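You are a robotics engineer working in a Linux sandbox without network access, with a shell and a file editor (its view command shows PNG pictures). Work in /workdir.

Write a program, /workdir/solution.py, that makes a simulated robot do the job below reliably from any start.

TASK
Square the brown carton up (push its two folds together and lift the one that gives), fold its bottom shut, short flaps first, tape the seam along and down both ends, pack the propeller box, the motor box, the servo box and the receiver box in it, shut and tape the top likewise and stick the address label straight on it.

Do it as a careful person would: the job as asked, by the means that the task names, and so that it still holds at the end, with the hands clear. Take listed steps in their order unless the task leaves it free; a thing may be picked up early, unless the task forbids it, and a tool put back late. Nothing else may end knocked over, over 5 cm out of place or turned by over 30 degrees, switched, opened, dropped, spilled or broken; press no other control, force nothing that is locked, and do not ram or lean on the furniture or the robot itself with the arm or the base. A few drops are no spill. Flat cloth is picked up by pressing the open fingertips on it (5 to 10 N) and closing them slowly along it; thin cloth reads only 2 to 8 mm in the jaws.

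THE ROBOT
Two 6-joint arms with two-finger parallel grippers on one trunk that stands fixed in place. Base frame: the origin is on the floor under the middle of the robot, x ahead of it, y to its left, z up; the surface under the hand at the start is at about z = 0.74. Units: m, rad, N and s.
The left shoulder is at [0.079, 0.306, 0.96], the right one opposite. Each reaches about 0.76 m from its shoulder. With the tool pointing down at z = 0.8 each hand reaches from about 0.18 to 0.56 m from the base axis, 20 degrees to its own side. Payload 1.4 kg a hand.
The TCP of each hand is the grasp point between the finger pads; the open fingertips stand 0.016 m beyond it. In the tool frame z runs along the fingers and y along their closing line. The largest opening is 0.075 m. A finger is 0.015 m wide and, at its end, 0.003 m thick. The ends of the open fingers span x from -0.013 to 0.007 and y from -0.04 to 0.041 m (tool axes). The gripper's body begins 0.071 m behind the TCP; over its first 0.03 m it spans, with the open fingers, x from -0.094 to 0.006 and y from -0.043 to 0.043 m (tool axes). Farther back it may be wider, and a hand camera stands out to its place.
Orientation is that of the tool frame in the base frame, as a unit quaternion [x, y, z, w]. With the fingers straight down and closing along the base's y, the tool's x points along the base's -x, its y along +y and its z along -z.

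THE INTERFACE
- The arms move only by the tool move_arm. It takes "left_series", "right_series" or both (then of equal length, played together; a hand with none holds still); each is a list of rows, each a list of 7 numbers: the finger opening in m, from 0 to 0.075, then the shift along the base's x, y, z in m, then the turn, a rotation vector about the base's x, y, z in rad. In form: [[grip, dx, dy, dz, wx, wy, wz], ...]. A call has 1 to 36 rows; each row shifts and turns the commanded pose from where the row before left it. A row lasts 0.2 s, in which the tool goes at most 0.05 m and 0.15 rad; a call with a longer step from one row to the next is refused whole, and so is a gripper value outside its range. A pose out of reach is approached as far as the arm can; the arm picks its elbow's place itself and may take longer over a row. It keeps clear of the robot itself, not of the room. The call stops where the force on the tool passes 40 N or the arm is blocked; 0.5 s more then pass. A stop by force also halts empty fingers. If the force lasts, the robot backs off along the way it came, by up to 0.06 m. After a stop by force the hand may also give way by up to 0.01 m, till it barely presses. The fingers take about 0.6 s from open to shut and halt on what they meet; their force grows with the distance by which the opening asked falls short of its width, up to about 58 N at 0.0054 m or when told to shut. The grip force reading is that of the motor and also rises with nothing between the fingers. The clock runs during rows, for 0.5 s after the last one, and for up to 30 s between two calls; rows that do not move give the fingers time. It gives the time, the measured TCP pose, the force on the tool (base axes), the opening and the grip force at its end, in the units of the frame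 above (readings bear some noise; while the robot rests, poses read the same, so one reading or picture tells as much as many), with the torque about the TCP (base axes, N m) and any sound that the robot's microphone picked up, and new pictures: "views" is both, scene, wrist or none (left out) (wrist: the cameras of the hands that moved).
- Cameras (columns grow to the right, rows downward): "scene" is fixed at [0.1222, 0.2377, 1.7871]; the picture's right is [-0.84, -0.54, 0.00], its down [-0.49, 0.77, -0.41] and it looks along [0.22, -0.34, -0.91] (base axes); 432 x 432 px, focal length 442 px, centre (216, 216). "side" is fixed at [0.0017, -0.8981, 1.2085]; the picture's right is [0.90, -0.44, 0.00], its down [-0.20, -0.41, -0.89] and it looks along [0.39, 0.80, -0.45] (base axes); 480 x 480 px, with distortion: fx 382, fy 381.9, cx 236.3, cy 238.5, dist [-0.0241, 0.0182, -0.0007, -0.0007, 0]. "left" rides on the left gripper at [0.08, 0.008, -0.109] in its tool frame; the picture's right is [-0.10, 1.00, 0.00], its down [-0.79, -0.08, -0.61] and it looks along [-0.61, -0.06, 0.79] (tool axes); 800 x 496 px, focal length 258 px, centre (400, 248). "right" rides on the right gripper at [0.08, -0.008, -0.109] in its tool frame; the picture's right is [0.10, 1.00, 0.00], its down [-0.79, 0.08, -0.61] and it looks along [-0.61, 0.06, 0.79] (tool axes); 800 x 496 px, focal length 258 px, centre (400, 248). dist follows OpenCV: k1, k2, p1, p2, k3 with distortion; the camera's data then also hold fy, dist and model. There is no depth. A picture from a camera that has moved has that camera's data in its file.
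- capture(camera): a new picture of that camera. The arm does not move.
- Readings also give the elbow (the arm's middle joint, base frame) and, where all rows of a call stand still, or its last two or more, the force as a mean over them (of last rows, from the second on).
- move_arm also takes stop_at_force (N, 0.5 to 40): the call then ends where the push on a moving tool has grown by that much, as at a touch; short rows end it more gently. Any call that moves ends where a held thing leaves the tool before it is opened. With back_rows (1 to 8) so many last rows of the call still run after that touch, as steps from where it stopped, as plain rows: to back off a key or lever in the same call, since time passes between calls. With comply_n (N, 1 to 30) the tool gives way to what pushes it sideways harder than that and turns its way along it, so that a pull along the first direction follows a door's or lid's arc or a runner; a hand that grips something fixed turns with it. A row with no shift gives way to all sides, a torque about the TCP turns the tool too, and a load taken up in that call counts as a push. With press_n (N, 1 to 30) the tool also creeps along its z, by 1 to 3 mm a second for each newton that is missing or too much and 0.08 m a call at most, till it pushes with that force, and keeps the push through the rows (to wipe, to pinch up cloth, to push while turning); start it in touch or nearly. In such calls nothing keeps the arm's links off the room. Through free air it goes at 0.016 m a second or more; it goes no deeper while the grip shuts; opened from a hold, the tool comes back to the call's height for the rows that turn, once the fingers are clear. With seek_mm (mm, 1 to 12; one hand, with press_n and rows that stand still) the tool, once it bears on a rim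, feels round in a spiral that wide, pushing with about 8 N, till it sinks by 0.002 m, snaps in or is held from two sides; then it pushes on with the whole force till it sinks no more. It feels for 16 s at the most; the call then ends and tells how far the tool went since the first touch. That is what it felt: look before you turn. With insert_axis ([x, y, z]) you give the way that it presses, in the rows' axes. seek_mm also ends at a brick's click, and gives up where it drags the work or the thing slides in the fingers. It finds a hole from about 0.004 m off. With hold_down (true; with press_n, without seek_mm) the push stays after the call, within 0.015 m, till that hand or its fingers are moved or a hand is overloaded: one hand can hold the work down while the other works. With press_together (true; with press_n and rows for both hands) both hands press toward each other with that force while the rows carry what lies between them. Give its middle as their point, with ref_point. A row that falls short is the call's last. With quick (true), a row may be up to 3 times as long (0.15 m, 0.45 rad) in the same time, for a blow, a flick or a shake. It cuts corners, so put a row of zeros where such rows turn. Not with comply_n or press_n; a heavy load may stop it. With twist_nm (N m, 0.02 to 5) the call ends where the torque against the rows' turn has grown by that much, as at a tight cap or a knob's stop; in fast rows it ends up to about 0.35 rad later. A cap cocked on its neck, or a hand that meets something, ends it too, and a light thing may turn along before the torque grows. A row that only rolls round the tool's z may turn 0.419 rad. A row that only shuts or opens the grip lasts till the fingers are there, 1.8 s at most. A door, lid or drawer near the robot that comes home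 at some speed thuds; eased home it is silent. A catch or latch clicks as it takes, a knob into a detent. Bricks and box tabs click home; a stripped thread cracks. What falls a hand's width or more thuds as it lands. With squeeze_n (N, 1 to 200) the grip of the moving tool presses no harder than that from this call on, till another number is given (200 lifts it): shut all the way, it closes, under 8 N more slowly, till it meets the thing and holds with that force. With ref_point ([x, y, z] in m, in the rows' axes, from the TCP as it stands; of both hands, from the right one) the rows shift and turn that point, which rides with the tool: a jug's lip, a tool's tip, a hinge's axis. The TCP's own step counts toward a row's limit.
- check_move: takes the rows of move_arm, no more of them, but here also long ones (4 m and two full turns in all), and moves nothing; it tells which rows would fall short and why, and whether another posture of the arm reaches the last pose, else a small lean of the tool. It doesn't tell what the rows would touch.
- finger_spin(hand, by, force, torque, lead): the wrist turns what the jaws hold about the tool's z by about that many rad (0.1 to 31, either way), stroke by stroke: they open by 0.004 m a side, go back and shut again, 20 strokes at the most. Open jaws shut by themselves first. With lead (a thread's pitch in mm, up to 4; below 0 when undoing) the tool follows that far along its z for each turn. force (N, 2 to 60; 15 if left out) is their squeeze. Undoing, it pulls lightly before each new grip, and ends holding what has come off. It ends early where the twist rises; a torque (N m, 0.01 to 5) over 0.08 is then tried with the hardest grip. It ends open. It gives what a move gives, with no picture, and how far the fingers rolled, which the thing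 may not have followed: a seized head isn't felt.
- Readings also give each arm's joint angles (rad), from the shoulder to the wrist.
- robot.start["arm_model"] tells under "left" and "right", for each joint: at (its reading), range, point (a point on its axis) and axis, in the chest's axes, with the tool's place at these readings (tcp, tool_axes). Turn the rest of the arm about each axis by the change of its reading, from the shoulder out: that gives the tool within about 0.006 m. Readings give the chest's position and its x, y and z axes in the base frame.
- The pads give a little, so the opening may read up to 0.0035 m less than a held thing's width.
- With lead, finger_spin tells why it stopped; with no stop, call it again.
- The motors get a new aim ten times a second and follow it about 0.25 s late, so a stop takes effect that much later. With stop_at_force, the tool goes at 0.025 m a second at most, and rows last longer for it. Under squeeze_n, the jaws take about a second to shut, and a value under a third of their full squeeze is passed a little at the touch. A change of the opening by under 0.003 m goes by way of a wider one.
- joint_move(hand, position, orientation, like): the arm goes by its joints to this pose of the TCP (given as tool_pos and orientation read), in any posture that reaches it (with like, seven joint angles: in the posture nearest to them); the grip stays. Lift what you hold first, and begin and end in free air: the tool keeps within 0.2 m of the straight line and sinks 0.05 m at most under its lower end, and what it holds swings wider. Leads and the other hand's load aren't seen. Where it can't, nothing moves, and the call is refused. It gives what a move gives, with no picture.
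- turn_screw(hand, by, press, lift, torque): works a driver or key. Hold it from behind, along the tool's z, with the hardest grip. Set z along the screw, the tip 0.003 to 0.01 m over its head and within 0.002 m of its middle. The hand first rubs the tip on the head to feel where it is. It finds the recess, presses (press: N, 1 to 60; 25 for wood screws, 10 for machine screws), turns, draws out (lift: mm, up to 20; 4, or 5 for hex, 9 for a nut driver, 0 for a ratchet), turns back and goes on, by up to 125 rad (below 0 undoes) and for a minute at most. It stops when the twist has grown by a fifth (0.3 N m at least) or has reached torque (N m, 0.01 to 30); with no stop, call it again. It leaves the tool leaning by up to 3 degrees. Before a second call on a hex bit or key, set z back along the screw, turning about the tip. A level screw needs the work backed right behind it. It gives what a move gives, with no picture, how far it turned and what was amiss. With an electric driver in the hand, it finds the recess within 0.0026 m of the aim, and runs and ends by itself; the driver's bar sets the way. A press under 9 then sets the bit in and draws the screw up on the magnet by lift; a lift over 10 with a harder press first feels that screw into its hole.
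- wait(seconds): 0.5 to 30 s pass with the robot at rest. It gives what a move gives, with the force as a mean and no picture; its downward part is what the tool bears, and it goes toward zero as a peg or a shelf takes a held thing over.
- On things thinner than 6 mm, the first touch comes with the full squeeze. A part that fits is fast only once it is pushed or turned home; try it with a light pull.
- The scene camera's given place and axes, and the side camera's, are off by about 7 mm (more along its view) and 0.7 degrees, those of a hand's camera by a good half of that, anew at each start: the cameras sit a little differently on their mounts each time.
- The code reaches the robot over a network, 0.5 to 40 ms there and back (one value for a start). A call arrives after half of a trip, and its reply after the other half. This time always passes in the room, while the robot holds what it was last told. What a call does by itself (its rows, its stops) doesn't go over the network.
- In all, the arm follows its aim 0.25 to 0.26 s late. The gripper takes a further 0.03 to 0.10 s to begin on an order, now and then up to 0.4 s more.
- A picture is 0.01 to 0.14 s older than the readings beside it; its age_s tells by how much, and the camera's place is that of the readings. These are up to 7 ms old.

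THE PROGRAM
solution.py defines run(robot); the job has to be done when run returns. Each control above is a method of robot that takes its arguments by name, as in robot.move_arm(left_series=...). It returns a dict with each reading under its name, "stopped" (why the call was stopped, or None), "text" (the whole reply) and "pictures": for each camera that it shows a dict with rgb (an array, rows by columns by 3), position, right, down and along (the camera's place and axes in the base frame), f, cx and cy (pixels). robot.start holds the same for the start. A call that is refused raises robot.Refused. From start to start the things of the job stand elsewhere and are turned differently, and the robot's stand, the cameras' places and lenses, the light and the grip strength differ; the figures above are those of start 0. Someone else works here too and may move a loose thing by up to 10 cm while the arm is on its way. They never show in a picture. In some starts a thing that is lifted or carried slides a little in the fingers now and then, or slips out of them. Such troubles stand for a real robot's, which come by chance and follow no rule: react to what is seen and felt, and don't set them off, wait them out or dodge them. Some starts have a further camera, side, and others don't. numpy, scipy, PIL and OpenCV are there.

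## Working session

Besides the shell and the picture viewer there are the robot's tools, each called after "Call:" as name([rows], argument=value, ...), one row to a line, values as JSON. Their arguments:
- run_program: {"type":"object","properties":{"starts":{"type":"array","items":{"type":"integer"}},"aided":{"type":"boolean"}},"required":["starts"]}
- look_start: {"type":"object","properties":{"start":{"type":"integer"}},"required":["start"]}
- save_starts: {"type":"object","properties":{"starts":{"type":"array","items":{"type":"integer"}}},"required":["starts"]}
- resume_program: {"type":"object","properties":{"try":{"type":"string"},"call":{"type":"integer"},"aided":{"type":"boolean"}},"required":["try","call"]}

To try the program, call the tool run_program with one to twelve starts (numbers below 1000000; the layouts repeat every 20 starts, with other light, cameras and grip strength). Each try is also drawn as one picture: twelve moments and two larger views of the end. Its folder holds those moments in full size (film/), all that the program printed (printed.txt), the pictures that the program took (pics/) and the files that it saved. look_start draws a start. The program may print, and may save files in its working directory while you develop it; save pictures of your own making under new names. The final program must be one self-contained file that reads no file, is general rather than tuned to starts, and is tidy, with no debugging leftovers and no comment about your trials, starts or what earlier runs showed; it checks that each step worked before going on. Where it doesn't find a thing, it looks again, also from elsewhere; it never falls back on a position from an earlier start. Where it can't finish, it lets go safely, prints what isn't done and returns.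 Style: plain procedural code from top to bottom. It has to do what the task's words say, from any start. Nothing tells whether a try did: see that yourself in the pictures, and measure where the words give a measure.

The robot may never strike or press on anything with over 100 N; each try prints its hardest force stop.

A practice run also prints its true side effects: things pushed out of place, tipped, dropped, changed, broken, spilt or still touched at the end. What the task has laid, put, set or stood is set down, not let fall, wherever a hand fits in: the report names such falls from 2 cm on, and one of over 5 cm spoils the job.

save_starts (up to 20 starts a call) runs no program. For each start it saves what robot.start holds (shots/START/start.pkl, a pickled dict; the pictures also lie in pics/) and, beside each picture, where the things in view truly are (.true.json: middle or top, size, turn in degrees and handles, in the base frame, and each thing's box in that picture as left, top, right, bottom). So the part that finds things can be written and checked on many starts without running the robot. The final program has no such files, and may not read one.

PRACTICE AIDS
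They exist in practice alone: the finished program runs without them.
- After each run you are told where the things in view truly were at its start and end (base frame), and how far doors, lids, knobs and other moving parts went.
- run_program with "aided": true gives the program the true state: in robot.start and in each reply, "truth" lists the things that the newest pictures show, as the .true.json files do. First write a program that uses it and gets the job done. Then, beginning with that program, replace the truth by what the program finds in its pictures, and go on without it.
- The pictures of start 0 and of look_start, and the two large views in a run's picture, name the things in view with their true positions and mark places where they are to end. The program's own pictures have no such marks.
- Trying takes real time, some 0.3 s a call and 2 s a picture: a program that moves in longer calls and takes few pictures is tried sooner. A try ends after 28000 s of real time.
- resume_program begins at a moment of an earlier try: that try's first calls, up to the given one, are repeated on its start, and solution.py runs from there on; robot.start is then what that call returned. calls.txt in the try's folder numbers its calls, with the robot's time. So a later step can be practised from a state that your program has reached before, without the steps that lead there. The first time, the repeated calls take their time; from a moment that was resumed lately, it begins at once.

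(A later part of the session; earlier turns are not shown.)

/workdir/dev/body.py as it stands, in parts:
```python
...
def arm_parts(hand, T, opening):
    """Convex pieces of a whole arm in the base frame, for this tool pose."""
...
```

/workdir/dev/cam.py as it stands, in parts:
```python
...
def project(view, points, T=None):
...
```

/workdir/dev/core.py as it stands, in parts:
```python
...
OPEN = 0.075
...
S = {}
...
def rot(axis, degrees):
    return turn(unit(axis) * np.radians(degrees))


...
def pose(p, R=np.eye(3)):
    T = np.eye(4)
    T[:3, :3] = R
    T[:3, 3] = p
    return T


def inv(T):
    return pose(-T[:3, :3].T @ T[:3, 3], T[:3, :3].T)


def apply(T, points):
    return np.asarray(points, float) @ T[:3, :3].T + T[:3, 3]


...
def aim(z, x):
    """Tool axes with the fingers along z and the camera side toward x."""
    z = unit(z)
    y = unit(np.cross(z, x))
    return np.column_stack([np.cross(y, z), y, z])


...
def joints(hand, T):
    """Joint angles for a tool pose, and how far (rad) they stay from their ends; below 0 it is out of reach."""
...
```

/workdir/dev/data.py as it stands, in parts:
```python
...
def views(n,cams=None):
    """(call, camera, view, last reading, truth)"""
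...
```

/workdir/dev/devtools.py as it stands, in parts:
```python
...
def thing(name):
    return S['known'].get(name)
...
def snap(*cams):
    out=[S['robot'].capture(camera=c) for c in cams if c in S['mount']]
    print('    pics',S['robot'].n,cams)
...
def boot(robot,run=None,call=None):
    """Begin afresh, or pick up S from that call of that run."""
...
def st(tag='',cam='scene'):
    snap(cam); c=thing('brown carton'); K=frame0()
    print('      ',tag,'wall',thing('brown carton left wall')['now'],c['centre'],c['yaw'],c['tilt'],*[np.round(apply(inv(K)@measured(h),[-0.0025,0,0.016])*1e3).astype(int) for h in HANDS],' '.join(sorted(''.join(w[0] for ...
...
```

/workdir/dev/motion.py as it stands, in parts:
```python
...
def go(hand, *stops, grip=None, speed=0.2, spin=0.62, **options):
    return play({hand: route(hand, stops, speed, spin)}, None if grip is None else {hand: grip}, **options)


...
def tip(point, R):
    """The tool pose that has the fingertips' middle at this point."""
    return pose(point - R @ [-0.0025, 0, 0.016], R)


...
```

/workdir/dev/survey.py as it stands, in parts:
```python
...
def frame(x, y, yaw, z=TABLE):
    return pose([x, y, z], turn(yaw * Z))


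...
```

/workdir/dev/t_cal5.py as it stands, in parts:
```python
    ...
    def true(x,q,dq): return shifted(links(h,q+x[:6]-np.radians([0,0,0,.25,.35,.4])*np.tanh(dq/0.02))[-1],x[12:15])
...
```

View /workdir/tmp/m.png

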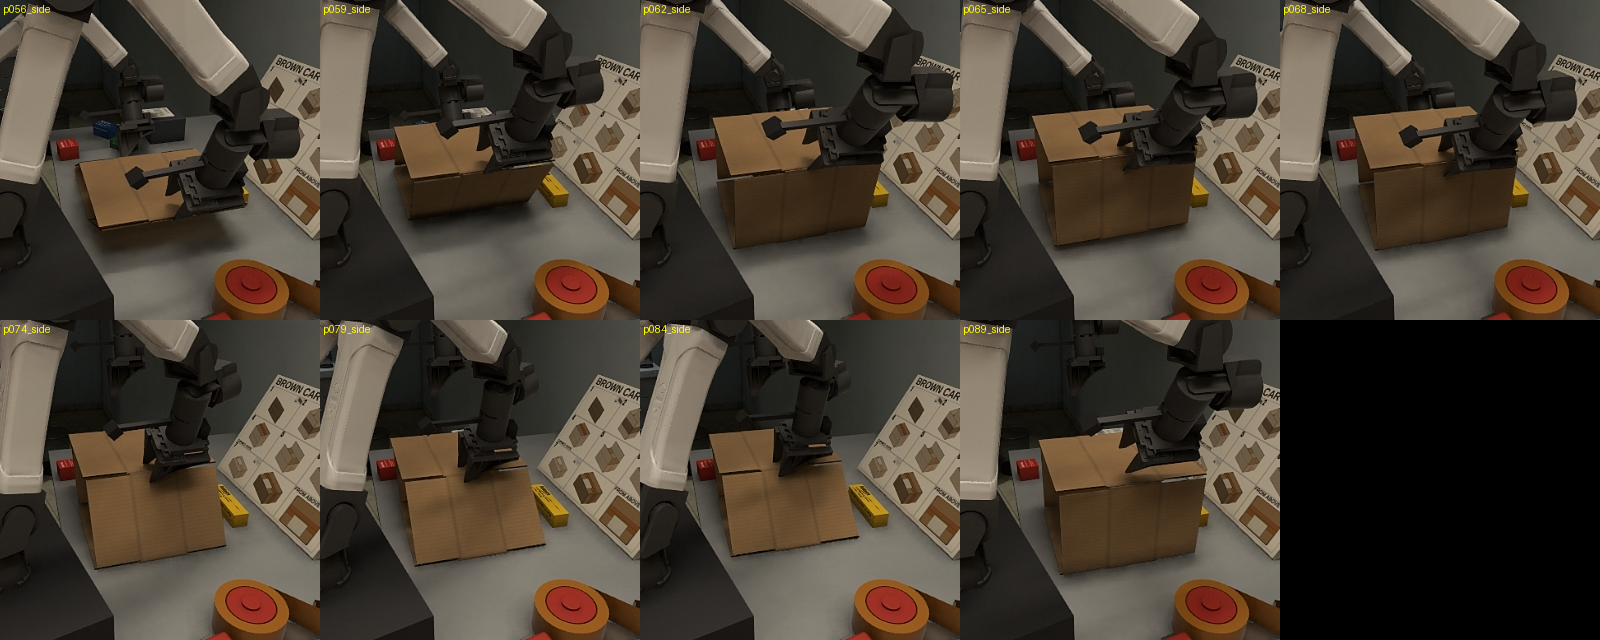

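```bash
cd /workdir; cat > dev/t_clamp.py <<'EOF'
from survey import *
np.set_printoptions(precision=3,suppress=True,linewidth=200)
def clampR(s,beta,p):
    b=np.radians(beta); n=rot(Y,p)@Z
    return aim(-s*Y*np.cos(b)+n*np.sin(b), s*Y*np.sin(b)+n*np.cos(b))
def check(cx,cy,yaw,beta,p0,h0,h1,g=0.06):
    F=frame(cx,cy,np.radians(yaw)); out=[]
    for h,s in zip(HANDS,(1,-1)):
        room=9; low=9; beam=9
        for t in np.linspace(0,1,7):
            z=h0+(h1-h0)*t+0.06*np.sin(np.pi*t)
            T=F@tip(np.array([0,s*0.1235,z]),clampR(s,beta,p0+90*t))
            q,r=joints(h,T); room=min(room,r)
            P=np.vstack(arm_parts(h,T,g)[:-1]); low=min(low,P[:,2].min()-TABLE)
            beam=min(beam,np.maximum(P[:,0]-0.158,P[:,2]-0.862).min())
        out+= [room,low,beam]
    return np.array(out)
for cx,cy,yaw in ((0.35,-0.13,0),(0.35,-0.08,0),(0.38,-0.1,-13),(0.33,-0.16,0)):
  for beta in (30,36,45):
    for p0 in (120,135,150):
        print(cx,cy,yaw,beta,p0,check(cx,cy,yaw,beta,p0,0.087,0.136),check(cx,cy,yaw,beta,p0,0.087,0.07))
EOF
cd dev; python3 t_clamp.py
```

```text
0.35 -0.13 0 30 120 [-0.063  0.055  0.014 -0.633  0.055  0.039] [-0.063  0.036  0.014 -0.633  0.037  0.039]
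0.35 -0.13 0 30 135 [ 0.328  0.058  0.05  -0.476  0.058  0.064] [ 0.328  0.037  0.05  -0.476  0.037  0.064]
0.35 -0.13 0 30 150 [ 0.226  0.062  0.079 -0.509  0.061  0.087] [ 0.226  0.038  0.079 -0.382  0.038  0.087]
0.35 -0.13 0 36 120 [ 0.03   0.055  0.024 -0.216  0.055  0.032] [ 0.03   0.048  0.024 -0.216  0.048  0.032]
0.35 -0.13 0 36 135 [ 0.373  0.059  0.061 -0.305  0.059  0.062] [ 0.373  0.042  0.061 -0.183  0.042  0.062]
0.35 -0.13 0 36 150 [ 0.114  0.065  0.086 -0.525  0.065  0.086] [ 0.27   0.038  0.086 -0.395  0.038  0.086]
0.35 -0.13 0 45 120 [ 0.196  0.055  0.028 -0.044  0.055  0.03 ] [0.196 0.048 0.028 0.018 0.048 0.03 ]
0.35 -0.13 0 45 135 [ 0.229  0.059  0.068 -0.3    0.059  0.067] [ 0.413  0.042  0.068 -0.127  0.042  0.067]
0.35 -0.13 0 45 150 [-0.252  0.065  0.085 -0.556  0.065  0.085] [-0.096  0.038  0.085 -0.42   0.038  0.085]
0.35 -0.08 0 30 120 [-0.178  0.055  0.015  0.043  0.055  0.039] [-0.178  0.036  0.015  0.118  0.037  0.039]
0.35 -0.08 0 30 135 [ 0.245  0.058  0.052 -0.191  0.058  0.064] [ 0.245  0.037  0.052 -0.024  0.037  0.064]
0.35 -0.08 0 30 150 [ 0.082  0.062  0.083 -0.415  0.061  0.087] [ 0.237  0.038  0.083 -0.281  0.038  0.087]
0.35 -0.08 0 36 120 [-0.102  0.055  0.024  0.031  0.055  0.032] [-0.102  0.048  0.024  0.031  0.048  0.032]
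0.35 -0.08 0 36 135 [ 0.246  0.059  0.061 -0.194  0.059  0.062] [ 0.246  0.042  0.061 -0.023  0.042  0.062]
0.35 -0.08 0 36 150 [-0.09   0.065  0.086 -0.441  0.065  0.086] [ 0.06   0.038  0.086 -0.305  0.038  0.086]
0.35 -0.08 0 45 120 [ 0.052  0.055  0.028 -0.057  0.055  0.03 ] [ 0.052  0.048  0.028 -0.057  0.048  0.03 ]
0.35 -0.08 0 45 135 [ 0.117  0.059  0.068 -0.211  0.059  0.067] [ 0.278  0.042  0.068 -0.035  0.042  0.067]
0.35 -0.08 0 45 150 [-0.311  0.065  0.085 -0.49   0.065  0.085] [-0.162  0.038  0.085 -0.35   0.038  0.085]
0.38 -0.1 -13 30 120 [ 0.06   0.055  0.065 -0.228  0.055  0.016] [ 0.244  0.036  0.065 -0.228  0.037  0.016]
0.38 -0.1 -13 30 135 [-0.54   0.058  0.098  0.015  0.058  0.047] [-0.413  0.037  0.098  0.069  0.037  0.047]
0.38 -0.1 -13 30 150 [-0.767  0.062  0.121 -0.236  0.061  0.069] [-0.705  0.038  0.12  -0.088  0.038  0.069]
0.38 -0.1 -13 36 120 [-0.031  0.055  0.059 -0.356  0.055  0.02 ] [ 0.165  0.048  0.059 -0.356  0.048  0.02 ]
0.38 -0.1 -13 36 135 [-0.559  0.059  0.087 -0.005  0.059  0.051] [-0.435  0.042  0.087  0.027  0.042  0.051]
0.38 -0.1 -13 36 150 [-0.921  0.065  0.118 -0.272  0.065  0.08 ] [-0.926  0.038  0.117 -0.124  0.038  0.08 ]
0.38 -0.1 -13 45 120 [-0.205  0.055  0.048 -0.431  0.055  0.028] [ 0.035  0.048  0.048 -0.431  0.048  0.028]
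0.38 -0.1 -13 45 135 [-0.654  0.059  0.093 -0.048  0.059  0.067] [-0.545  0.042  0.093 -0.002  0.042  0.067]
0.38 -0.1 -13 45 150 [-1.257  0.065  0.114 -0.334  0.065  0.089] [-1.245  0.038  0.116 -0.185  0.038  0.089]
0.33 -0.16 0 30 120 [-0.042  0.055  0.014 -0.907  0.055  0.026] [-0.042  0.036  0.014 -0.907  0.037  0.026]
0.33 -0.16 0 30 135 [ 0.318  0.058  0.049 -0.896  0.058  0.05 ] [ 0.318  0.037  0.049 -0.896  0.037  0.05 ]
0.33 -0.16 0 30 150 [ 0.219  0.062  0.067 -0.629  0.061  0.067] [ 0.219  0.038  0.067 -0.629  0.038  0.067]
0.33 -0.16 0 36 120 [ 0.066  0.055  0.023 -0.857  0.055  0.023] [ 0.066  0.048  0.023 -0.857  0.048  0.023]
0.33 -0.16 0 36 135 [ 0.396  0.059  0.048 -0.604  0.059  0.048] [ 0.396  0.042  0.048 -0.604  0.042  0.048]
0.33 -0.16 0 36 150 [ 0.27   0.065  0.066 -0.498  0.065  0.066] [ 0.27   0.038  0.066 -0.405  0.038  0.066]
0.33 -0.16 0 45 120 [ 0.252  0.055  0.028 -0.279  0.055  0.028] [ 0.252  0.048  0.028 -0.279  0.048  0.028]
0.33 -0.16 0 45 135 [ 0.401  0.059  0.048 -0.29   0.059  0.048] [ 0.472  0.042  0.048 -0.208  0.042  0.048]
0.33 -0.16 0 45 150 [-0.037  0.065  0.065 -0.511  0.065  0.065] [ 0.121  0.038  0.065 -0.372  0.038  0.065]
```

```bash
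cd /workdir; cat dev/data.py; cat > dev/t_lay.py <<'EOF'
import json,glob,pickle,numpy as np
from survey import *
LAY={}
for n in range(20):
    th={}
    for f in glob.glob(f'/workdir/shots/{n}/pics/*.true.json'):
        for t in json.load(open(f))['things']: th[t['name']]=t
    c=th['brown carton']; yaw=np.radians(c['yaw']+90); o=apply(frame(*c['centre'][:2],yaw),[0,-0.085,0]); K=frame(*o[:2],yaw)
    LAY[n]=(K,th)
if __name__=='__main__':
  for n,(K,th) in LAY.items():
    yaw=np.degrees(np.arctan2(K[1,0],K[0,0]))
    s=f'{n:2d} K {K[0,3]:.3f} {K[1,3]:.3f} {yaw:4.0f} |'
    for k in('motor box','servo box','receiver box','propeller box','address label','red tape gun'):
        if k in th:
            p=apply(inv(K),th[k]['centre']); s+=f" {k[:3]} {p[0]*1e3:4.0f} {p[1]*1e3:4.0f} {(th[k]['yaw']-yaw+180)%360-180:4.0f}|"
        else: s+=' '+k[:3]+' '*15+'|'
    print(s)
EOF
cd dev; python3 t_lay.py
```

```text
import pickle,glob,json
from cam import *
np.set_printoptions(precision=4, suppress=True, linewidth=200)
def rundir(n): return sorted(glob.glob(f'/workdir/runs/{n:03d}_*'))[0] if n else sorted(glob.glob('/workdir/runs/*'))[-1]
def loadlog(n):
    d=rundir(n) if not isinstance(n,str) else n; out=[]
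    with open(d+'/log.pkl','rb') as f:
        while True:
            try: out.append(pickle.load(f))
            except EOFError: break
    return d,out
def views(n,cams=None):
    """(call, camera, view, last reading, truth)"""
    d,L=loadlog(n); last=None; truth=None
    for k,name,kw,e,aims in L:
        if 't' in e: last=e
        truth=e.get('truth',truth)
        for c,p in e['pictures'].items():
            if cams and c not in cams: continue
            im=cv2.imread(f'{d}/p{k:03d}_{c}.png')
            if im is None: continue
            yield k,c,view_of(dict(p,rgb=im[...,::-1].copy())),last,truth
def shot(i):
    d=pickle.load(open(f'/workdir/shots/{i}/start.pkl','rb')); T={}
    for f in glob.glob(f'/workdir/shots/{i}/pics/*.true.json'):
        for t in json.load(open(f))['things']: T[t['name']]=t
    return d,T
def tool(r,h): return pose(r[h+'_tool_pos'],Rotation.from_quat(r[h+'_orientation']).as_matrix())
def draw(img,view,segs,col=(0,255,0),s=1,T=None):
    for a,b in segs:
        P=np.linspace(a,b,8); TT=view['T'] if T is None else T
        ok=((P-TT[:3,3])@TT[:3,2])>0.01
        p=(project(view,P,T)+0.5)*s-0.5
        for i in range(7):
            if ok[i] and ok[i+1] and abs(p[i:i+2]).max()<1e4: cv2.line(img,tuple((p[i]*16).astype(int)),tuple((p[i+1]*16).astype(int)),col,1,cv2.LINE_AA,4)
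def big(view,s): return np.ascontiguousarray(cv2.resize(view['rgb'],None,fx=s,fy=s,interpolation=cv2.INTER_CUBIC))
def save(img,name='m'): cv2.imwrite(f'/workdir/tmp/{name}.png',img[...,::-1])
def tile(ims,cols,w):
    ims=[cv2.resize(i,(w,int(i.shape[0]*w/i.shape[1])),interpolation=cv2.INTER_AREA) for i in ims]; rows=[]
    for k in range(0,len(ims),cols):
        r=ims[k:k+cols]; h=max(i.shape[0] for i in r); R=np.zeros((h,w*cols,3),np.uint8)
        for j,i in enumerate(r): R[:i.shape[0],j*w:(j+1)*w]=i
        rows.append(R)
    return np.vstack(rows)
def boxsegs(lo,hi,T=np.eye(4)):
    c=apply(T,[[ (lo,hi)[i][0],(lo,hi)[j][1],(lo,hi)[k][2]] for i in(0,1) for j in(0,1) for k in(0,1)])
    return [(c[a],c[b]) for a in range(8) for b in range(a) if bin(a^b).count('1')==1]
 0 K 0.332 -0.271  -13 | mot -136  246  -55| ser  -67  402  -78| rec   26  300  172| pro  200    1  -92| add  123  351  -90| red               |
 1 K 0.332 -0.071  -13 | mot -136  408  -83| ser   -4  259  -16| rec  -13  348  -67| pro  200    1  -92| add  123  351  -90| red   36 -341   10|
 2 K 0.382 -0.121  -13 | mot -143  276   95| ser  -15  395  -53| rec   19  287  128| pro  200    1  -92| add  123  351  -90| red               |
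 3 K 0.439 -0.170  -19 | mot -168  284  107| ser -105  392 -159| rec  -51  270   58| pro  192   19  -86| add  129  326  -62| red               |
 4 K 0.297 -0.222   -8 | mot  -28  279  -97| ser   49  276  -95| rec  -17  412  -83| pro  210   86 -104| add  207  338 -108| red               |
 5 K 0.336 -0.197   -1 | mot  -10  260 -107| ser   57  441   -5| rec   74  321  102| pro  192  -15 -104| add  209  377 -119| red               |
 6 K 0.453 -0.179   -9 | mot  -49  308   21| ser -135  433  -89| rec  -29  419  158| pro  178   -8  -96| add  140  333  -83| red    1 -275  -16|
 7 K 0.332 -0.171  -13 | mot   26  271   77| ser -142  377   26| rec    9  421   69| pro  200    1  -92| add  123  351  -90| red               |
 8 K 0.338 -0.140   -9 | mot  -25  288   12| ser  -86  400  -54| rec   25  383   97| pro  189 -119   84| add  158  322  -62| red               |
 9 K 0.332 -0.221  -13 | mot -110  364  -79| ser   -3  405  177| rec   15  315  -22| pro  200    1  -92| add  123  351  -90| red               |
10 K 0.396 -0.180  -18 | mot -123  270   26| ser -115  412  147| rec   -5  311  140| pro  183   23  -87| add  125  372 -112| red   46 -285    2|
11 K 0.308 -0.128  -17 | mot -163  276  -91| ser -106  366   84| rec  -45  273  101| pro  172   14  -88| add   95  393 -104| red               |
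12 K 0.458 -0.183  -12 | mot -154  236  104| ser -132  420 -102| rec  -49  270 -157| pro  172    4  -93| add   95  319  -68| red               |
13 K 0.341 -0.180  -18 | mot  -81  309   88| ser   48  295   87| rec -109  411  145| pro  202  -25  -87| add  134  418  -95| red               |
14 K 0.363 -0.288   -5 | mot  -57  278  -84| ser -109  408   63| rec   46  365  -47| pro  166  -13 -100| add  207  286  -94| red               |
15 K 0.363 -0.050   -3 | mot  172  372 -171| ser   67  332  -96| rec  -59  291  159| pro  213  -82 -103| add  269  294  -92| red  -28 -297   -4|
16 K 0.257 -0.232   -3 | mot    6  299  -79| ser   88  335 -104| rec   -6  403  -15| pro  192  -58 -104| add  245  339 -104| red               |
17 K 0.382 -0.221  -13 | mot    3  427 -123| ser -146  424   93| rec  -53  279    7| pro  200    1  -92| add  123  351  -90| red               |
18 K 0.317 -0.201    5 | mot  -19  275  127| ser  138  407 -104| rec   89  280  -23| pro  197   46  -89| add  244  292 -135| red   -4 -276   -2|
19 K 0.382 -0.221  -13 | mot -113  251 -131| ser -148  403 -115| rec   17  426   99| pro  200    1  -92| add  123  351  -90| red               |
```

```bash
cd /workdir; for r in 003 004 005; do ls runs/${r}*/ | grep -c png; done; python3 - <<'EOF'
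import sys; sys.path.insert(0,'/workdir/dev')
from data import *
for n in (2,3,4,5):
    try:
        for k,c,v,last,truth in views(n,('right',)):
            g=[t for t in (truth or []) if t['name']=='red tape gun']
            if g: print(n,k,np.round(v['T'][:3,3],2),np.round(v['T'][:3,2],2),np.round(project(v,g[0]['centre'])))
    except Exception as e: print(n,e)
EOF
```

```text
1
1
21
2 [Errno 2] No such file or directory: '/workdir/runs/002_start0/log.pkl'
5 3 [ 0.19 -0.48  0.87] [ 0.67  0.24 -0.71] [185. 335.]
5 7 [ 0.19 -0.48  0.85] [ 0.67  0.24 -0.71] [176. 382.]
5 11 [ 0.19 -0.46  0.85] [ 0.68  0.23 -0.7 ] [109. 388.][ WARN:0@0.703] global loadsave.cpp:275 findDecoder imread_('/workdir/runs/003_start0/p000_right.png'): can't open/read file: check file path/integrity
[ WARN:0@0.704] global loadsave.cpp:275 findDecoder imread_('/workdir/runs/003_start0/p003_right.png'): can't open/read file: check file path/integrity
[ WARN:0@0.704] global loadsave.cpp:275 findDecoder imread_('/workdir/runs/003_start0/p007_right.png'): can't open/read file: check file path/integrity
[ WARN:0@0.704] global loadsave.cpp:275 findDecoder imread_('/workdir/runs/003_start0/p010_right.png'): can't open/read file: check file path/integrity
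[ WARN:0@0.704] global loadsave.cpp:275 findDecoder imread_('/workdir/runs/003_start0/p013_right.png'): can't open/read file: check file path/integrity
[ WARN:0@0.704] global loadsave.cpp:275 findDecoder imread_('/workdir/runs/003_start0/p018_right.png'): can't open/read file: check file path/integrity
[ WARN:0@0.719] global loadsave.cpp:275 findDecoder imread_('/workdir/runs/004_start7/p000_right.png'): can't open/read file: check file path/integrity
[ WARN:0@0.719] global loadsave.cpp:275 findDecoder imread_('/workdir/runs/004_start7/p003_right.png'): can't open/read file: check file path/integrity
[ WARN:0@0.719] global loadsave.cpp:275 findDecoder imread_('/workdir/runs/004_start7/p021_right.png'): can't open/read file: check file path/integrity
[ WARN:0@0.719] global loadsave.cpp:275 findDecoder imread_('/workdir/runs/004_start7/p025_right.png'): can't open/read file: check file path/integrity
```

```bash
cd /workdir; cat > solution.py <<'EOF'
import sys; sys.path.insert(0,'/workdir/dev')
from devtools import *
from survey import *
def run(robot):
    boot(robot,'021',90); K=frame(*S['place']); c,a=K[:3,0],K[:3,1]
    def camat(hand,p,target,up):
        R=aim(np.subtract(target,p),up)@rot(Z,-90)
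        T=pose(p,R)@inv(S['mount'][hand]); print(joints(hand,T)); return T
    go('right',pose([0.33,-0.45,0.95],aim(-Z,-X)),grip=OPEN); snap('right','scene')
    for p in ([0.36,-0.47,0.84],[0.44,-0.47,0.83]):
        go('right',pose(p,aim(-Z,-X))); snap('right')
    go('right',pose([0.42,-0.5,0.9],aim(-Z,-X)),pose([0.42,-0.5,0.84],aim([-0.0,0.0,-1],-Y))); snap('right')
    go('right',pose([0.36,-0.44,0.83],aim([0.2,0.0,-1],Y))); snap('right')
    print(thing('red tape gun')); S['robot'].wait(seconds=20); st('later')
EOF
```

```text
(no output)
```

Call:
resume_program(try="021_start2", call=90, aided=true)

```text
start 2: the program crashed; ended at 133 s after 9 calls; force stops 1, the hardest at 42 N; side effects: none; picture: runs/022_start2/film.png
truly, at the start (base frame, m): brown carton middle [0.401, -0.038, 0.742], turned -103.0 degrees; propeller box middle [0.577, -0.165, 0.757], turned -105.0 degrees; brown carton inside top [0.357, -0.029, 0.828], turned -103.0 degrees; motor box middle [0.305, 0.18, 0.76], turned 82.0 degrees; servo box middle [0.456, 0.267, 0.758], turned -66.0 degrees; receiver box middle [0.465, 0.155, 0.753], turned 115.0 degrees; address label middle [0.581, 0.193, 0.815], turned -103.0 degrees; brown carton back bottom flap middle [0.272, -0.184, 0.752], turned to 0.0 degrees (shut 90.0, open 0.0); brown carton back wall middle [0.364, -0.204, 0.752], turned to 178.0 degrees (shut 90.0, open 0.0); brown carton front bottom flap middle [0.309, -0.018, 0.742], turned to 0.0 degrees (shut 90.0, open 0.0); brown carton right bottom flap middle [0.268, -0.219, 0.745], turned to -0.0 degrees (shut 90.0, open 0.0); brown carton left bottom flap middle [0.321, 0.016, 0.749], turned to 0.0 degrees (shut 90.0, open 0.0); brown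 carton right wall middle [0.356, -0.239, 0.745], turned to 2.0 degrees (shut 90.0, open 0.0); brown carton left wall middle [0.409, -0.004, 0.749], turned to 2.0 degrees (shut 90.0, open 0.0); brown carton back top flap middle [0.455, -0.225, 0.752], turned to 0.0 degrees (shut 90.0, open 0.0); brown carton front top flap middle [0.493, -0.059, 0.742], turned to 0.0 degrees (shut 90.0, open 0.0)
truly, at the end (base frame, m): brown carton middle [0.384, -0.152, 0.742], turned -103.0 degrees; propeller box middle [0.577, -0.165, 0.757], turned -105.0 degrees; brown carton inside top [0.341, -0.142, 0.828], turned -103.0 degrees; motor box middle [0.305, 0.18, 0.76], turned 82.0 degrees; servo box middle [0.456, 0.267, 0.758], turned -66.0 degrees; receiver box middle [0.465, 0.155, 0.753], turned 115.0 degrees; address label middle [0.581, 0.193, 0.815], turned -103.0 degrees; red tape gun middle [0.34, -0.461, 0.769], turned -3.0 degrees; brown carton right top flap middle [0.443, -0.292, 0.828], turned to -0.0 degrees (shut 90.0, open 0.0); brown carton right wall middle [0.356, -0.272, 0.829], turned to 89.0 degrees (shut 90.0, open 0.0); label feeder middle [0.607, 0.187, 0.777], turned -103.0 degrees; brown carton left wall middle [0.412, -0.035, 0.829], turned to 89.0 degrees (shut 90.0, open 0.0); brown carton left bottom flap middle [0.324, -0.014, 0.829], turned to -0.0 degrees (shut 90.0, open 0.0); brown carton right bottom flap middle [0.268, -0.251, 0.828], turned to -0.0 degrees (shut 90.0, open 0.0); brown carton left top flap middle [0.499, -0.055, 0.829], turned to -0.0 degrees (shut 90.0, open 0.0); washing basket middle [0.444, -0.802, 0.775], turned 167.0 degrees
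truly, parts that move: brown carton back bottom flap turns from 90 (shut) to 0 (open) degrees: 0 at the start, 0 to 0 on the way, 0 at the end; brown carton back wall turns from 90 (shut) to 0 (open) degrees: 178 at the start, 45 to 178 on the way, 91 at the end; brown carton front bottom flap turns from 90 (shut) to 0 (open) degrees: 0 at the start, 0 to 0.6 on the way, 0.6 at the end; brown carton right bottom flap turns from 90 (shut) to 0 (open) degrees: -0 at the start, -0 to -0 on the way, -0 at the end; brown carton left bottom flap turns from 90 (shut) to 0 (open) degrees: 0 at the start, 0 to 0 on the way, -0 at the end; brown carton right wall turns from 90 (shut) to 0 (open) degrees: 2 at the start, 2 to 135 on the way, 89 at the end; brown carton left wall turns from 90 (shut) to 0 (open) degrees: 2 at the start, 2 to 135 on the way, 89 at the end; brown carton back top flap turns from 90 (shut) to 0 (open) degrees: 0 at the start, 0 to 0 on the way, 0 at the end
Traceback (most recent call last):
  File "solution.py", line 13, in run
    go('right',pose([0.36,-0.44,0.83],aim([0.2,0.0,-1],Y))); snap('right')
    ~~^^^^^^^^^^^^^^^^^^^^^^^^^^^^^^^^^^^^^^^^^^^^^^^^^^^^^
  File "/workdir/dev/motion.py", line 91, in go
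    return play({hand: route(hand, stops, speed, spin)}, None if grip is None else {hand: grip}, **options)
  File "/workdir/dev/motion.py", line 69, in play
    raise Trouble(f"the {h} hand cannot reach that far")
motion.Trouble: the right hand cannot reach that far
```

```bash
cd /workdir; dev/L; python3 dev/mont.py L 2 800 right
```

```text
resumed; off by [array([0. , 0.4, 0.1]), array([-0.1,  0.1,  0. ])]
#91 t=127.3 R e=[-4  3 -2] a=1.3 F=[-3  0 -1] g=0.0749 
#94 t=128.6 R e=[-6  0 -1] a=1.5 F=[0 0 1] g=0.0749 
#96 t=129.8 R e=[ 1 -4 -3] a=1.7 F=[-3  2  0] g=0.0749 
#98 t=133.5 R e=[-7 -2 -4] a=2.0 F=[ 3 -2  0] g=0.0749 
(1600, 992)
```

View /workdir/tmp/m.png

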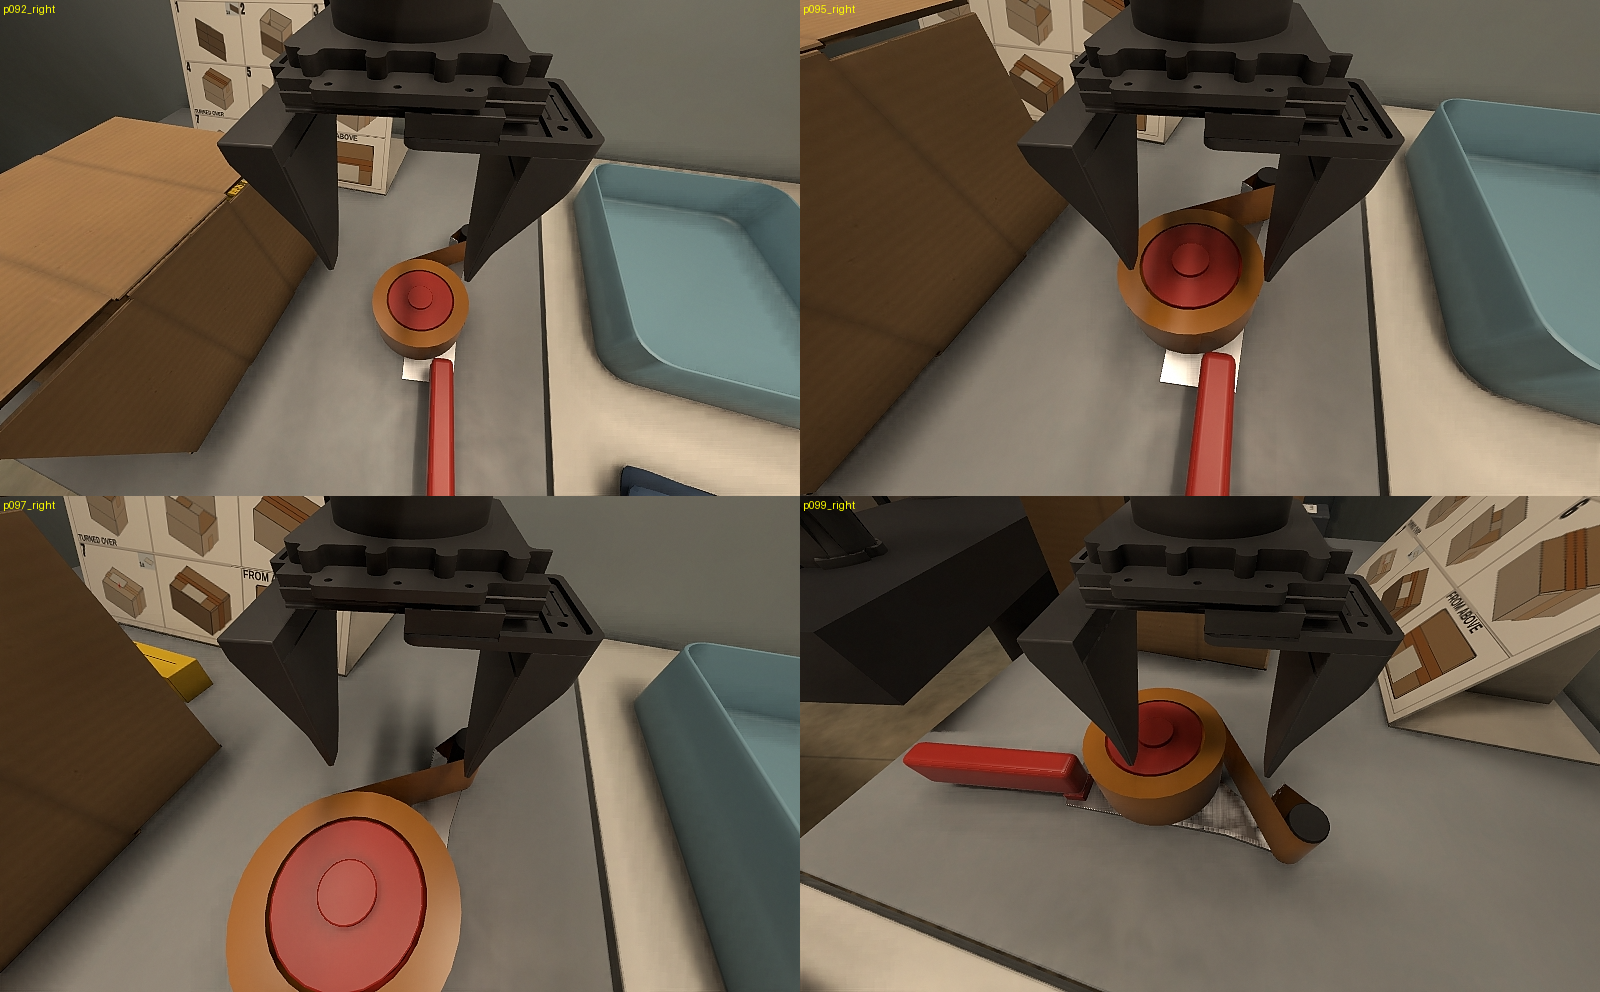

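```bash
cd /workdir; cat > dev/t_gun.py <<'EOF'
from survey import *
np.set_printoptions(precision=2,suppress=True,linewidth=200)
ROLLER=np.array([0.138,-0.0525,0])
def gunpose(F,y,z,al):
    a=np.radians(al); h=-np.array([0,np.cos(a),np.sin(a)]); n=-X; R=np.column_stack([h,np.cross(n,h),n])
    return F@pose(np.array([0,y,z])-R@ROLLER,R)
def hold(gam):
    return pose([-0.06,-0.012,-0.008],rot(Y,-gam)@aim(-Z,-X))
for gam in (0,12,25):
 for cx,cy,yaw in ((0.35,-0.16,0),(0.35,-0.16,-13),(0.35,-0.16,13),(0.4,-0.16,0),(0.35,-0.08,0),(0.4,-0.08,-13),(0.31,-0.16,0)):
    out=[]
    for top in (0.19,0.108):
        F=frame(cx,cy,np.radians(yaw))
        for y,z,al in ((-0.16,top-0.06,95),(-0.135,top+0.012,90),(0,top+0.012,60),(0.135,top,35),(0.135,top-0.06,35),(0.14,top-0.06,65)):
            q,r=joints('right',gunpose(F,y,z,al)@hold(gam)); out.append(r)
    print(gam,cx,cy,yaw,np.array(out))
F=frame(0.35,-0.16,0)
for y,z,al in ((-0.16,0.13,95),(0.135,0.13,35),(-0.16,0.05,95),(0.135,0.05,35)):
    T=gunpose(F,y,z,al)@hold(12); print(T[:3,3],joints('right',T))
EOF
cd dev; python3 t_gun.py
```

```text
0 0.35 -0.16 0 [-1.   -1.08 -0.56 -0.12 -0.12 -0.65 -1.   -1.08 -0.56 -0.12 -0.12 -0.65]
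0 0.35 -0.16 -13 [-1.   -1.08 -0.56 -0.12 -0.12 -0.65 -2.57 -1.08 -0.56 -0.12 -0.12 -0.65]
0 0.35 -0.16 13 [-1.   -1.08 -0.56 -0.12 -0.12 -0.65 -1.   -1.08 -0.56 -0.12 -0.12 -0.65]
0 0.4 -0.16 0 [-1.   -1.08 -0.56 -0.12 -0.12 -0.65 -1.   -1.08 -0.56 -0.12 -0.12 -0.65]
0 0.35 -0.08 0 [-1.   -1.08 -0.56 -0.12 -0.12 -0.65 -1.   -1.08 -0.56 -0.12 -0.12 -0.65]
0 0.4 -0.08 -13 [-1.   -1.08 -0.56 -0.12 -0.12 -0.65 -1.   -1.08 -0.56 -0.12 -0.12 -0.65]
0 0.31 -0.16 0 [-1.   -1.08 -0.56 -0.12 -0.12 -0.65 -1.35 -1.08 -0.56 -0.12 -0.12 -0.65]
12 0.35 -0.16 0 [-1.04 -1.02 -0.9  -0.86 -0.86 -0.95 -1.04 -1.02 -0.9  -0.86 -0.86 -0.95]
12 0.35 -0.16 -13 [-1.03 -1.02 -0.93 -0.58 -0.58 -0.57 -1.03 -1.02 -0.93 -0.58 -0.58 -0.57]
12 0.35 -0.16 13 [-0.97 -0.94 -0.74 -0.56 -0.56 -1.02 -0.97 -0.94 -0.74 -0.56 -0.56 -1.02]
12 0.4 -0.16 0 [-1.08 -1.04 -0.8  -0.57 -0.57 -1.05 -1.08 -1.04 -0.8  -0.57 -0.57 -1.05]
12 0.35 -0.08 0 [-0.99 -1.01 -1.05 -1.08 -1.08 -0.81 -0.99 -1.01 -1.05 -1.08 -1.08 -0.81]
12 0.4 -0.08 -13 [-0.87 -0.88 -0.93 -0.77 -0.77 -0.64 -0.87 -0.88 -0.93 -0.77 -0.77 -0.64]
12 0.31 -0.16 0 [-0.98 -1.   -1.08 -0.77 -0.77 -0.7  -0.98 -1.   -1.08 -0.77 -0.77 -0.7 ]
25 0.35 -0.16 0 [-0.9  -0.97 -0.78 -0.29 -0.2  -0.4  -0.9  -0.97 -0.78 -0.2  -0.2  -0.4 ]
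25 0.35 -0.16 -13 [-1.07 -0.96 -0.29 -0.88 -0.68 -0.05 -1.07 -0.96 -0.29 -0.64 -0.53 -0.05]
25 0.35 -0.16 13 [-0.76 -0.8  -1.04 -0.62 -0.62 -0.7  -0.76 -0.8  -1.04 -0.62 -0.62 -0.7 ]
25 0.4 -0.16 0 [-0.97 -1.   -1.01 -0.6  -0.6  -0.65 -0.97 -1.   -1.01 -0.6  -0.6  -0.65]
25 0.35 -0.08 0 [-1.   -0.94 -0.53 -1.15 -0.84 -0.25 -1.   -0.94 -0.53 -0.76 -0.6  -0.25]
25 0.4 -0.08 -13 [-0.76 -0.7  -0.31 -2.44 -2.14 -0.12 -0.76 -0.7  -0.31 -2.06 -1.91 -0.11]
25 0.31 -0.16 0 [-0.79 -0.91 -0.48 -0.59 -0.32 -0.14 -0.79 -0.91 -0.48 -0.24 -0.06 -0.14]
[ 0.36 -0.38  1.06] (array([-0.55, -0.78,  2.89, -0.3 ,  0.55,  3.1 ]), np.float64(-1.0408244027485742))
[0.36 0.11 1.02] (array([ 1.27,  0.53,  1.8 , -0.01, -1.4 ,  2.92]), np.float64(-0.8603511180970131))
[ 0.36 -0.38  0.98] (array([-0.55, -0.23,  3.13, -1.09,  0.55,  3.1 ]), np.float64(-1.0408244027485742))
[0.36 0.11 0.94] (array([ 1.27,  0.71,  1.88, -0.26, -1.4 ,  2.92]), np.float64(-0.8603511180970131))
```

```bash
cd /workdir; cat > dev/t_gun.py <<'EOF'
from survey import *
np.set_printoptions(precision=2,suppress=True,linewidth=200)
ROLLER=np.array([0.138,-0.0525,0])
def gunpose(F,y,z,al):
    a=np.radians(al); h=-np.array([0,np.cos(a),np.sin(a)]); n=-X; R=np.column_stack([h,np.cross(n,h),n])
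    return F@pose(np.array([0,y,z])-R@ROLLER,R)
def hold(gam,flip=1,h=-0.06):
    return pose([h,-0.012,-0.008],rot(Y,-gam)@aim(-Z,-flip*X))
if __name__=='__main__':
 for flip in (1,-1):
  for gam in (-20,0,15,25,35,45):
   for top in (0.19,0.108):
    res=[]
    for cx in (0.32,0.36,0.4,0.44):
     for cy in (-0.22,-0.16,-0.1,-0.04):
      for yaw in range(-180,180,15):
        F=frame(cx,cy,np.radians(yaw)); out=[]
        for y,z,al in ((-0.137,top-0.05,82),(-0.135,top+0.012,75),(0,top+0.012,50),(0.135,top,36),(0.135,top-0.05,36),(0.14,top-0.05,58)):
            q,r=joints('right',gunpose(F,y,z,al)@hold(gam,flip)); out.append(r)
            if r<-0.3: break
        res.append((round(min(out),2),cx,cy,yaw))
    res.sort(reverse=True); print(flip,gam,top,[tuple(float(v) for v in r) for r in res[:5]], sum(r[0]>0.03 for r in res))
EOF
cd dev; python3 t_gun.py
```

```text
1 -20 0.19 [(-0.33, 0.4, -0.04, 90.0), (-0.34, 0.44, -0.1, 75.0), (-0.36, 0.44, -0.1, 90.0), (-0.42, 0.4, -0.1, 75.0), (-0.45, 0.36, -0.04, 90.0)] 0
1 -20 0.108 [(-0.31, 0.32, -0.22, -75.0), (-0.33, 0.44, -0.1, 90.0), (-0.34, 0.32, -0.16, -45.0), (-0.36, 0.32, -0.16, -60.0), (-0.4, 0.44, -0.1, 75.0)] 0
1 0 0.19 [(-0.53, 0.36, -0.22, -45.0), (-0.54, 0.32, -0.16, -30.0), (-0.54, 0.32, -0.16, -45.0), (-0.54, 0.32, -0.22, -45.0), (-0.54, 0.32, -0.22, -60.0)] 0
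1 0 0.108 [(-0.3, 0.36, -0.04, -30.0), (-0.3, 0.36, -0.22, -75.0), (-0.34, 0.4, -0.1, -45.0), (-0.34, 0.4, -0.16, -60.0), (-0.36, 0.4, -0.22, -75.0)] 0
1 15 0.19 [(0.06, 0.44, -0.22, 75.0), (0.04, 0.36, -0.04, 105.0), (-0.04, 0.4, -0.1, 90.0), (-0.1, 0.4, -0.22, 75.0), (-0.12, 0.44, -0.1, 90.0)] 2
1 15 0.108 [(0.1, 0.4, -0.16, 90.0), (-0.08, 0.36, -0.1, 105.0), (-0.17, 0.32, -0.1, 105.0), (-0.18, 0.36, -0.16, 90.0), (-0.19, 0.32, -0.22, 90.0)] 1
1 25 0.19 [(0.0, 0.44, -0.22, 75.0), (-0.01, 0.4, -0.1, 90.0), (-0.11, 0.36, -0.04, 105.0), (-0.17, 0.44, -0.16, 75.0), (-0.17, 0.36, -0.1, 90.0)] 0
1 25 0.108 [(0.03, 0.4, -0.16, 90.0), (-0.15, 0.44, -0.16, 90.0), (-0.16, 0.44, -0.04, 90.0), (-0.16, 0.36, -0.1, 105.0), (-0.17, 0.32, -0.04, 120.0)] 0
1 35 0.19 [(-0.08, 0.4, -0.1, 90.0), (-0.1, 0.44, -0.22, 75.0), (-0.18, 0.44, -0.16, 75.0), (-0.23, 0.4, -0.04, 90.0), (-0.25, 0.32, -0.04, 105.0)] 0
1 35 0.108 [(-0.07, 0.4, -0.16, 90.0), (-0.13, 0.44, -0.04, 90.0), (-0.14, 0.44, -0.1, 90.0), (-0.16, 0.44, -0.16, 90.0), (-0.18, 0.44, -0.16, 75.0)] 0
1 45 0.19 [(-0.27, 0.44, -0.22, 75.0), (-0.3, 0.4, -0.04, -30.0), (-0.3, 0.4, -0.16, -60.0), (-0.31, 0.44, -0.04, 60.0), (-0.31, 0.4, -0.22, 30.0)] 0
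1 45 0.108 [(-0.14, 0.44, -0.1, 90.0), (-0.17, 0.44, -0.04, 90.0), (-0.22, 0.44, -0.16, 90.0), (-0.23, 0.36, -0.22, 75.0), (-0.3, 0.36, -0.22, 105.0)] 0
-1 -20 0.19 [(0.17, 0.44, -0.16, 0.0), (0.16, 0.44, -0.1, 0.0), (0.16, 0.44, -0.16, -15.0), (0.16, 0.36, -0.04, 15.0), (0.15, 0.4, -0.04, 15.0)] 36
-1 -20 0.108 [(-0.21, 0.44, -0.04, 45.0), (-0.25, 0.44, -0.04, 30.0), (-0.3, 0.44, -0.04, 90.0), (-0.3, 0.4, -0.04, 45.0), (-0.31, 0.44, -0.04, 75.0)] 0
-1 0 0.19 [(0.69, 0.44, -0.04, 30.0), (0.66, 0.44, -0.1, 30.0), (0.62, 0.44, -0.04, 45.0), (0.62, 0.44, -0.22, 15.0), (0.62, 0.4, -0.04, 45.0)] 105
-1 0 0.108 [(0.52, 0.44, -0.04, 30.0), (0.48, 0.4, -0.04, 30.0), (0.47, 0.44, -0.04, 15.0), (0.43, 0.44, -0.1, 15.0), (0.43, 0.44, -0.16, 15.0)] 66
-1 15 0.19 [(0.71, 0.4, -0.04, 60.0), (0.7, 0.44, -0.04, 60.0), (0.66, 0.44, -0.1, 45.0), (0.65, 0.44, -0.04, 45.0), (0.62, 0.44, -0.16, 45.0)] 84
-1 15 0.108 [(0.65, 0.44, -0.04, 45.0), (0.63, 0.44, -0.1, 45.0), (0.56, 0.44, -0.04, 60.0), (0.55, 0.4, -0.04, 45.0), (0.55, 0.4, -0.1, 45.0)] 77
-1 25 0.19 [(0.7, 0.44, -0.04, 60.0), (0.66, 0.44, -0.1, 60.0), (0.59, 0.44, -0.22, 45.0), (0.59, 0.4, -0.04, 60.0), (0.59, 0.36, -0.04, 75.0)] 70
-1 25 0.108 [(0.7, 0.44, -0.04, 60.0), (0.59, 0.4, -0.04, 60.0), (0.56, 0.44, -0.16, 45.0), (0.54, 0.44, -0.1, 45.0), (0.53, 0.44, -0.04, 45.0)] 74
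-1 35 0.19 [(0.53, 0.36, -0.04, 75.0), (0.5, 0.44, -0.22, 45.0), (0.5, 0.4, -0.04, 60.0), (0.49, 0.4, -0.1, 60.0), (0.48, 0.44, -0.16, 45.0)] 53
-1 35 0.108 [(0.59, 0.44, -0.04, 60.0), (0.59, 0.44, -0.1, 60.0), (0.53, 0.36, -0.04, 75.0), (0.51, 0.4, -0.04, 75.0), (0.5, 0.44, -0.22, 45.0)] 71
-1 45 0.19 [(0.42, 0.36, -0.04, 60.0), (0.41, 0.36, -0.1, 60.0), (0.39, 0.4, -0.22, 45.0), (0.39, 0.32, -0.04, 75.0), (0.38, 0.4, -0.16, 45.0)] 28
-1 45 0.108 [(0.52, 0.44, -0.04, 60.0), (0.52, 0.44, -0.1, 60.0), (0.52, 0.44, -0.16, 60.0), (0.52, 0.4, -0.04, 75.0), (0.52, 0.4, -0.1, 75.0)] 57
```

```bash
cd /workdir; cat > dev/t_clamp.py <<'EOF'
from survey import *
np.set_printoptions(precision=2,suppress=True,linewidth=200)
def clampR(s,beta,p):
    b=np.radians(beta); n=rot(Y,p)@Z
    return aim(-s*Y*np.cos(b)+n*np.sin(b), s*Y*np.sin(b)+n*np.cos(b))
def check(A,B,way,g=0.06):
    out=[]
    for h,s in zip(HANDS,(1,-1)):
        best=(-9,)
        for beta in (30,35):
          for p0 in range(95,170,5):
            room=9
            for t in np.linspace(0,1,5):
                x=np.add(A,np.subtract(B,A)*t)
                T=frame(x[0],x[1],np.radians(x[2]))@tip(np.array([0,s*0.1235,x[3]+0.06*np.sin(np.pi*t)]),clampR(s,beta,p0+90*(t if way>0 else 1-t)))
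                q,r=joints(h,T); room=min(room,r)
            best=max(best,(round(float(room),2),beta,p0))
        out.append(best)
    return out
for A in ((0.384,-0.152,-13),(0.36,-0.2,-13),(0.36,-0.25,-5),(0.42,-0.12,-13)):
  for B in ((0.38,-0.12,0),(0.35,-0.12,0),(0.35,-0.16,0),(0.35,-0.16,-13),(0.35,-0.16,13),(0.35,-0.2,0),(0.32,-0.2,0),(0.4,-0.16,0)):
    print(A,B,check(A+(0.087,),B+(0.136,),1))
print()
for B in ((0.38,-0.12,0),(0.35,-0.12,0),(0.35,-0.16,0),(0.35,-0.16,-13),(0.35,-0.16,13),(0.35,-0.2,0),(0.32,-0.2,0),(0.4,-0.16,0)):
    print(B,check(B+(0.136,),B+(0.087,),1),check(B+(0.136,),B+(0.087,),-1),check(B+(0.087,),B+(0.065,),1),check(B+(0.087,),B+(0.065,),-1))
EOF
cd dev; python3 t_clamp.py
```

```text
(0.384, -0.152, -13) (0.38, -0.12, 0) [(0.45, 35, 125), (-0.03, 30, 110)]
(0.384, -0.152, -13) (0.35, -0.12, 0) [(0.46, 35, 125), (-0.02, 35, 115)]
(0.384, -0.152, -13) (0.35, -0.16, 0) [(0.47, 35, 125), (-0.09, 35, 115)]
(0.384, -0.152, -13) (0.35, -0.16, -13) [(0.32, 30, 120), (0.02, 35, 120)]
(0.384, -0.152, -13) (0.35, -0.16, 13) [(0.53, 35, 130), (-0.33, 35, 115)]
(0.384, -0.152, -13) (0.35, -0.2, 0) [(0.49, 35, 125), (-0.2, 35, 115)]
(0.384, -0.152, -13) (0.32, -0.2, 0) [(0.49, 35, 125), (-0.2, 35, 120)]
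(0.384, -0.152, -13) (0.4, -0.16, 0) [(0.46, 35, 125), (-0.17, 30, 110)]
(0.36, -0.2, -13) (0.38, -0.12, 0) [(0.45, 35, 125), (-0.35, 35, 95)]
(0.36, -0.2, -13) (0.35, -0.12, 0) [(0.46, 35, 125), (-0.36, 35, 140)]
(0.36, -0.2, -13) (0.35, -0.16, 0) [(0.47, 35, 125), (-0.39, 35, 135)]
(0.36, -0.2, -13) (0.35, -0.16, -13) [(0.3, 35, 120), (-0.29, 35, 145)]
(0.36, -0.2, -13) (0.35, -0.16, 13) [(0.53, 35, 130), (-0.48, 35, 125)]
(0.36, -0.2, -13) (0.35, -0.2, 0) [(0.47, 35, 125), (-0.43, 35, 130)]
(0.36, -0.2, -13) (0.32, -0.2, 0) [(0.47, 35, 125), (-0.39, 35, 135)]
(0.36, -0.2, -13) (0.4, -0.16, 0) [(0.46, 35, 125), (-0.45, 35, 95)]
(0.36, -0.25, -5) (0.38, -0.12, 0) [(0.45, 35, 125), (-0.71, 35, 150)]
(0.36, -0.25, -5) (0.35, -0.12, 0) [(0.46, 35, 125), (-0.63, 35, 155)]
(0.36, -0.25, -5) (0.35, -0.16, 0) [(0.47, 35, 125), (-0.65, 35, 155)]
(0.36, -0.25, -5) (0.35, -0.16, -13) [(0.3, 35, 120), (-0.51, 35, 165)]
(0.36, -0.25, -5) (0.35, -0.16, 13) [(0.53, 35, 130), (-0.83, 35, 120)]
(0.36, -0.25, -5) (0.35, -0.2, 0) [(0.47, 35, 125), (-0.71, 35, 150)]
(0.36, -0.25, -5) (0.32, -0.2, 0) [(0.47, 35, 125), (-0.63, 35, 155)]
(0.36, -0.25, -5) (0.4, -0.16, 0) [(0.46, 35, 125), (-0.79, 35, 115)]
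(0.42, -0.12, -13) (0.38, -0.12, 0) [(0.45, 35, 125), (-0.1, 30, 115)]
(0.42, -0.12, -13) (0.35, -0.12, 0) [(0.46, 35, 125), (-0.06, 35, 120)]
(0.42, -0.12, -13) (0.35, -0.16, 0) [(0.47, 35, 125), (-0.14, 30, 115)]
(0.42, -0.12, -13) (0.35, -0.16, -13) [(0.41, 30, 120), (0.07, 35, 120)]
(0.42, -0.12, -13) (0.35, -0.16, 13) [(0.59, 35, 125), (-0.33, 35, 115)]
(0.42, -0.12, -13) (0.35, -0.2, 0) [(0.5, 35, 125), (-0.2, 35, 115)]
(0.42, -0.12, -13) (0.32, -0.2, 0) [(0.51, 35, 125), (-0.19, 35, 115)]
(0.42, -0.12, -13) (0.4, -0.16, 0) [(0.46, 35, 125), (-0.21, 35, 115)]

(0.38, -0.12, 0) [(0.42, 35, 130), (-0.01, 35, 120)] [(0.37, 35, 135), (-0.02, 35, 110)] [(0.39, 35, 135), (-0.01, 35, 120)] [(0.39, 35, 135), (-0.01, 35, 120)]
(0.35, -0.12, 0) [(0.37, 35, 135), (-0.11, 35, 115)] [(0.35, 35, 140), (-0.11, 35, 115)] [(0.35, 35, 140), (-0.11, 35, 115)] [(0.35, 35, 140), (-0.11, 35, 115)]
(0.35, -0.16, 0) [(0.43, 35, 130), (-0.42, 35, 145)] [(0.38, 35, 135), (-0.48, 35, 140)] [(0.38, 35, 135), (-0.42, 35, 145)] [(0.37, 35, 135), (-0.42, 35, 145)]
(0.35, -0.16, -13) [(0.44, 35, 120), (-0.02, 35, 135)] [(0.29, 30, 125), (-0.03, 35, 120)] [(0.35, 30, 125), (-0.01, 35, 140)] [(0.28, 35, 125), (-0.02, 35, 135)]
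(0.35, -0.16, 13) [(0.44, 35, 135), (-0.77, 35, 145)] [(0.42, 35, 140), (-0.83, 35, 140)] [(0.42, 35, 140), (-0.75, 35, 145)] [(0.42, 35, 140), (-0.77, 35, 145)]
(0.35, -0.2, 0) [(0.5, 35, 125), (-0.61, 35, 150)] [(0.43, 35, 130), (-0.67, 35, 150)] [(0.43, 35, 130), (-0.61, 35, 150)] [(0.4, 35, 135), (-0.61, 35, 150)]
(0.32, -0.2, 0) [(0.47, 35, 125), (-0.57, 35, 160)] [(0.41, 35, 135), (-0.64, 35, 155)] [(0.41, 35, 135), (-0.56, 35, 160)] [(0.39, 35, 135), (-0.57, 35, 160)]
(0.4, -0.16, 0) [(0.46, 35, 125), (-0.32, 35, 110)] [(0.42, 35, 130), (-0.32, 35, 110)] [(0.42, 35, 130), (-0.32, 35, 110)] [(0.38, 35, 135), (-0.32, 35, 110)]
```

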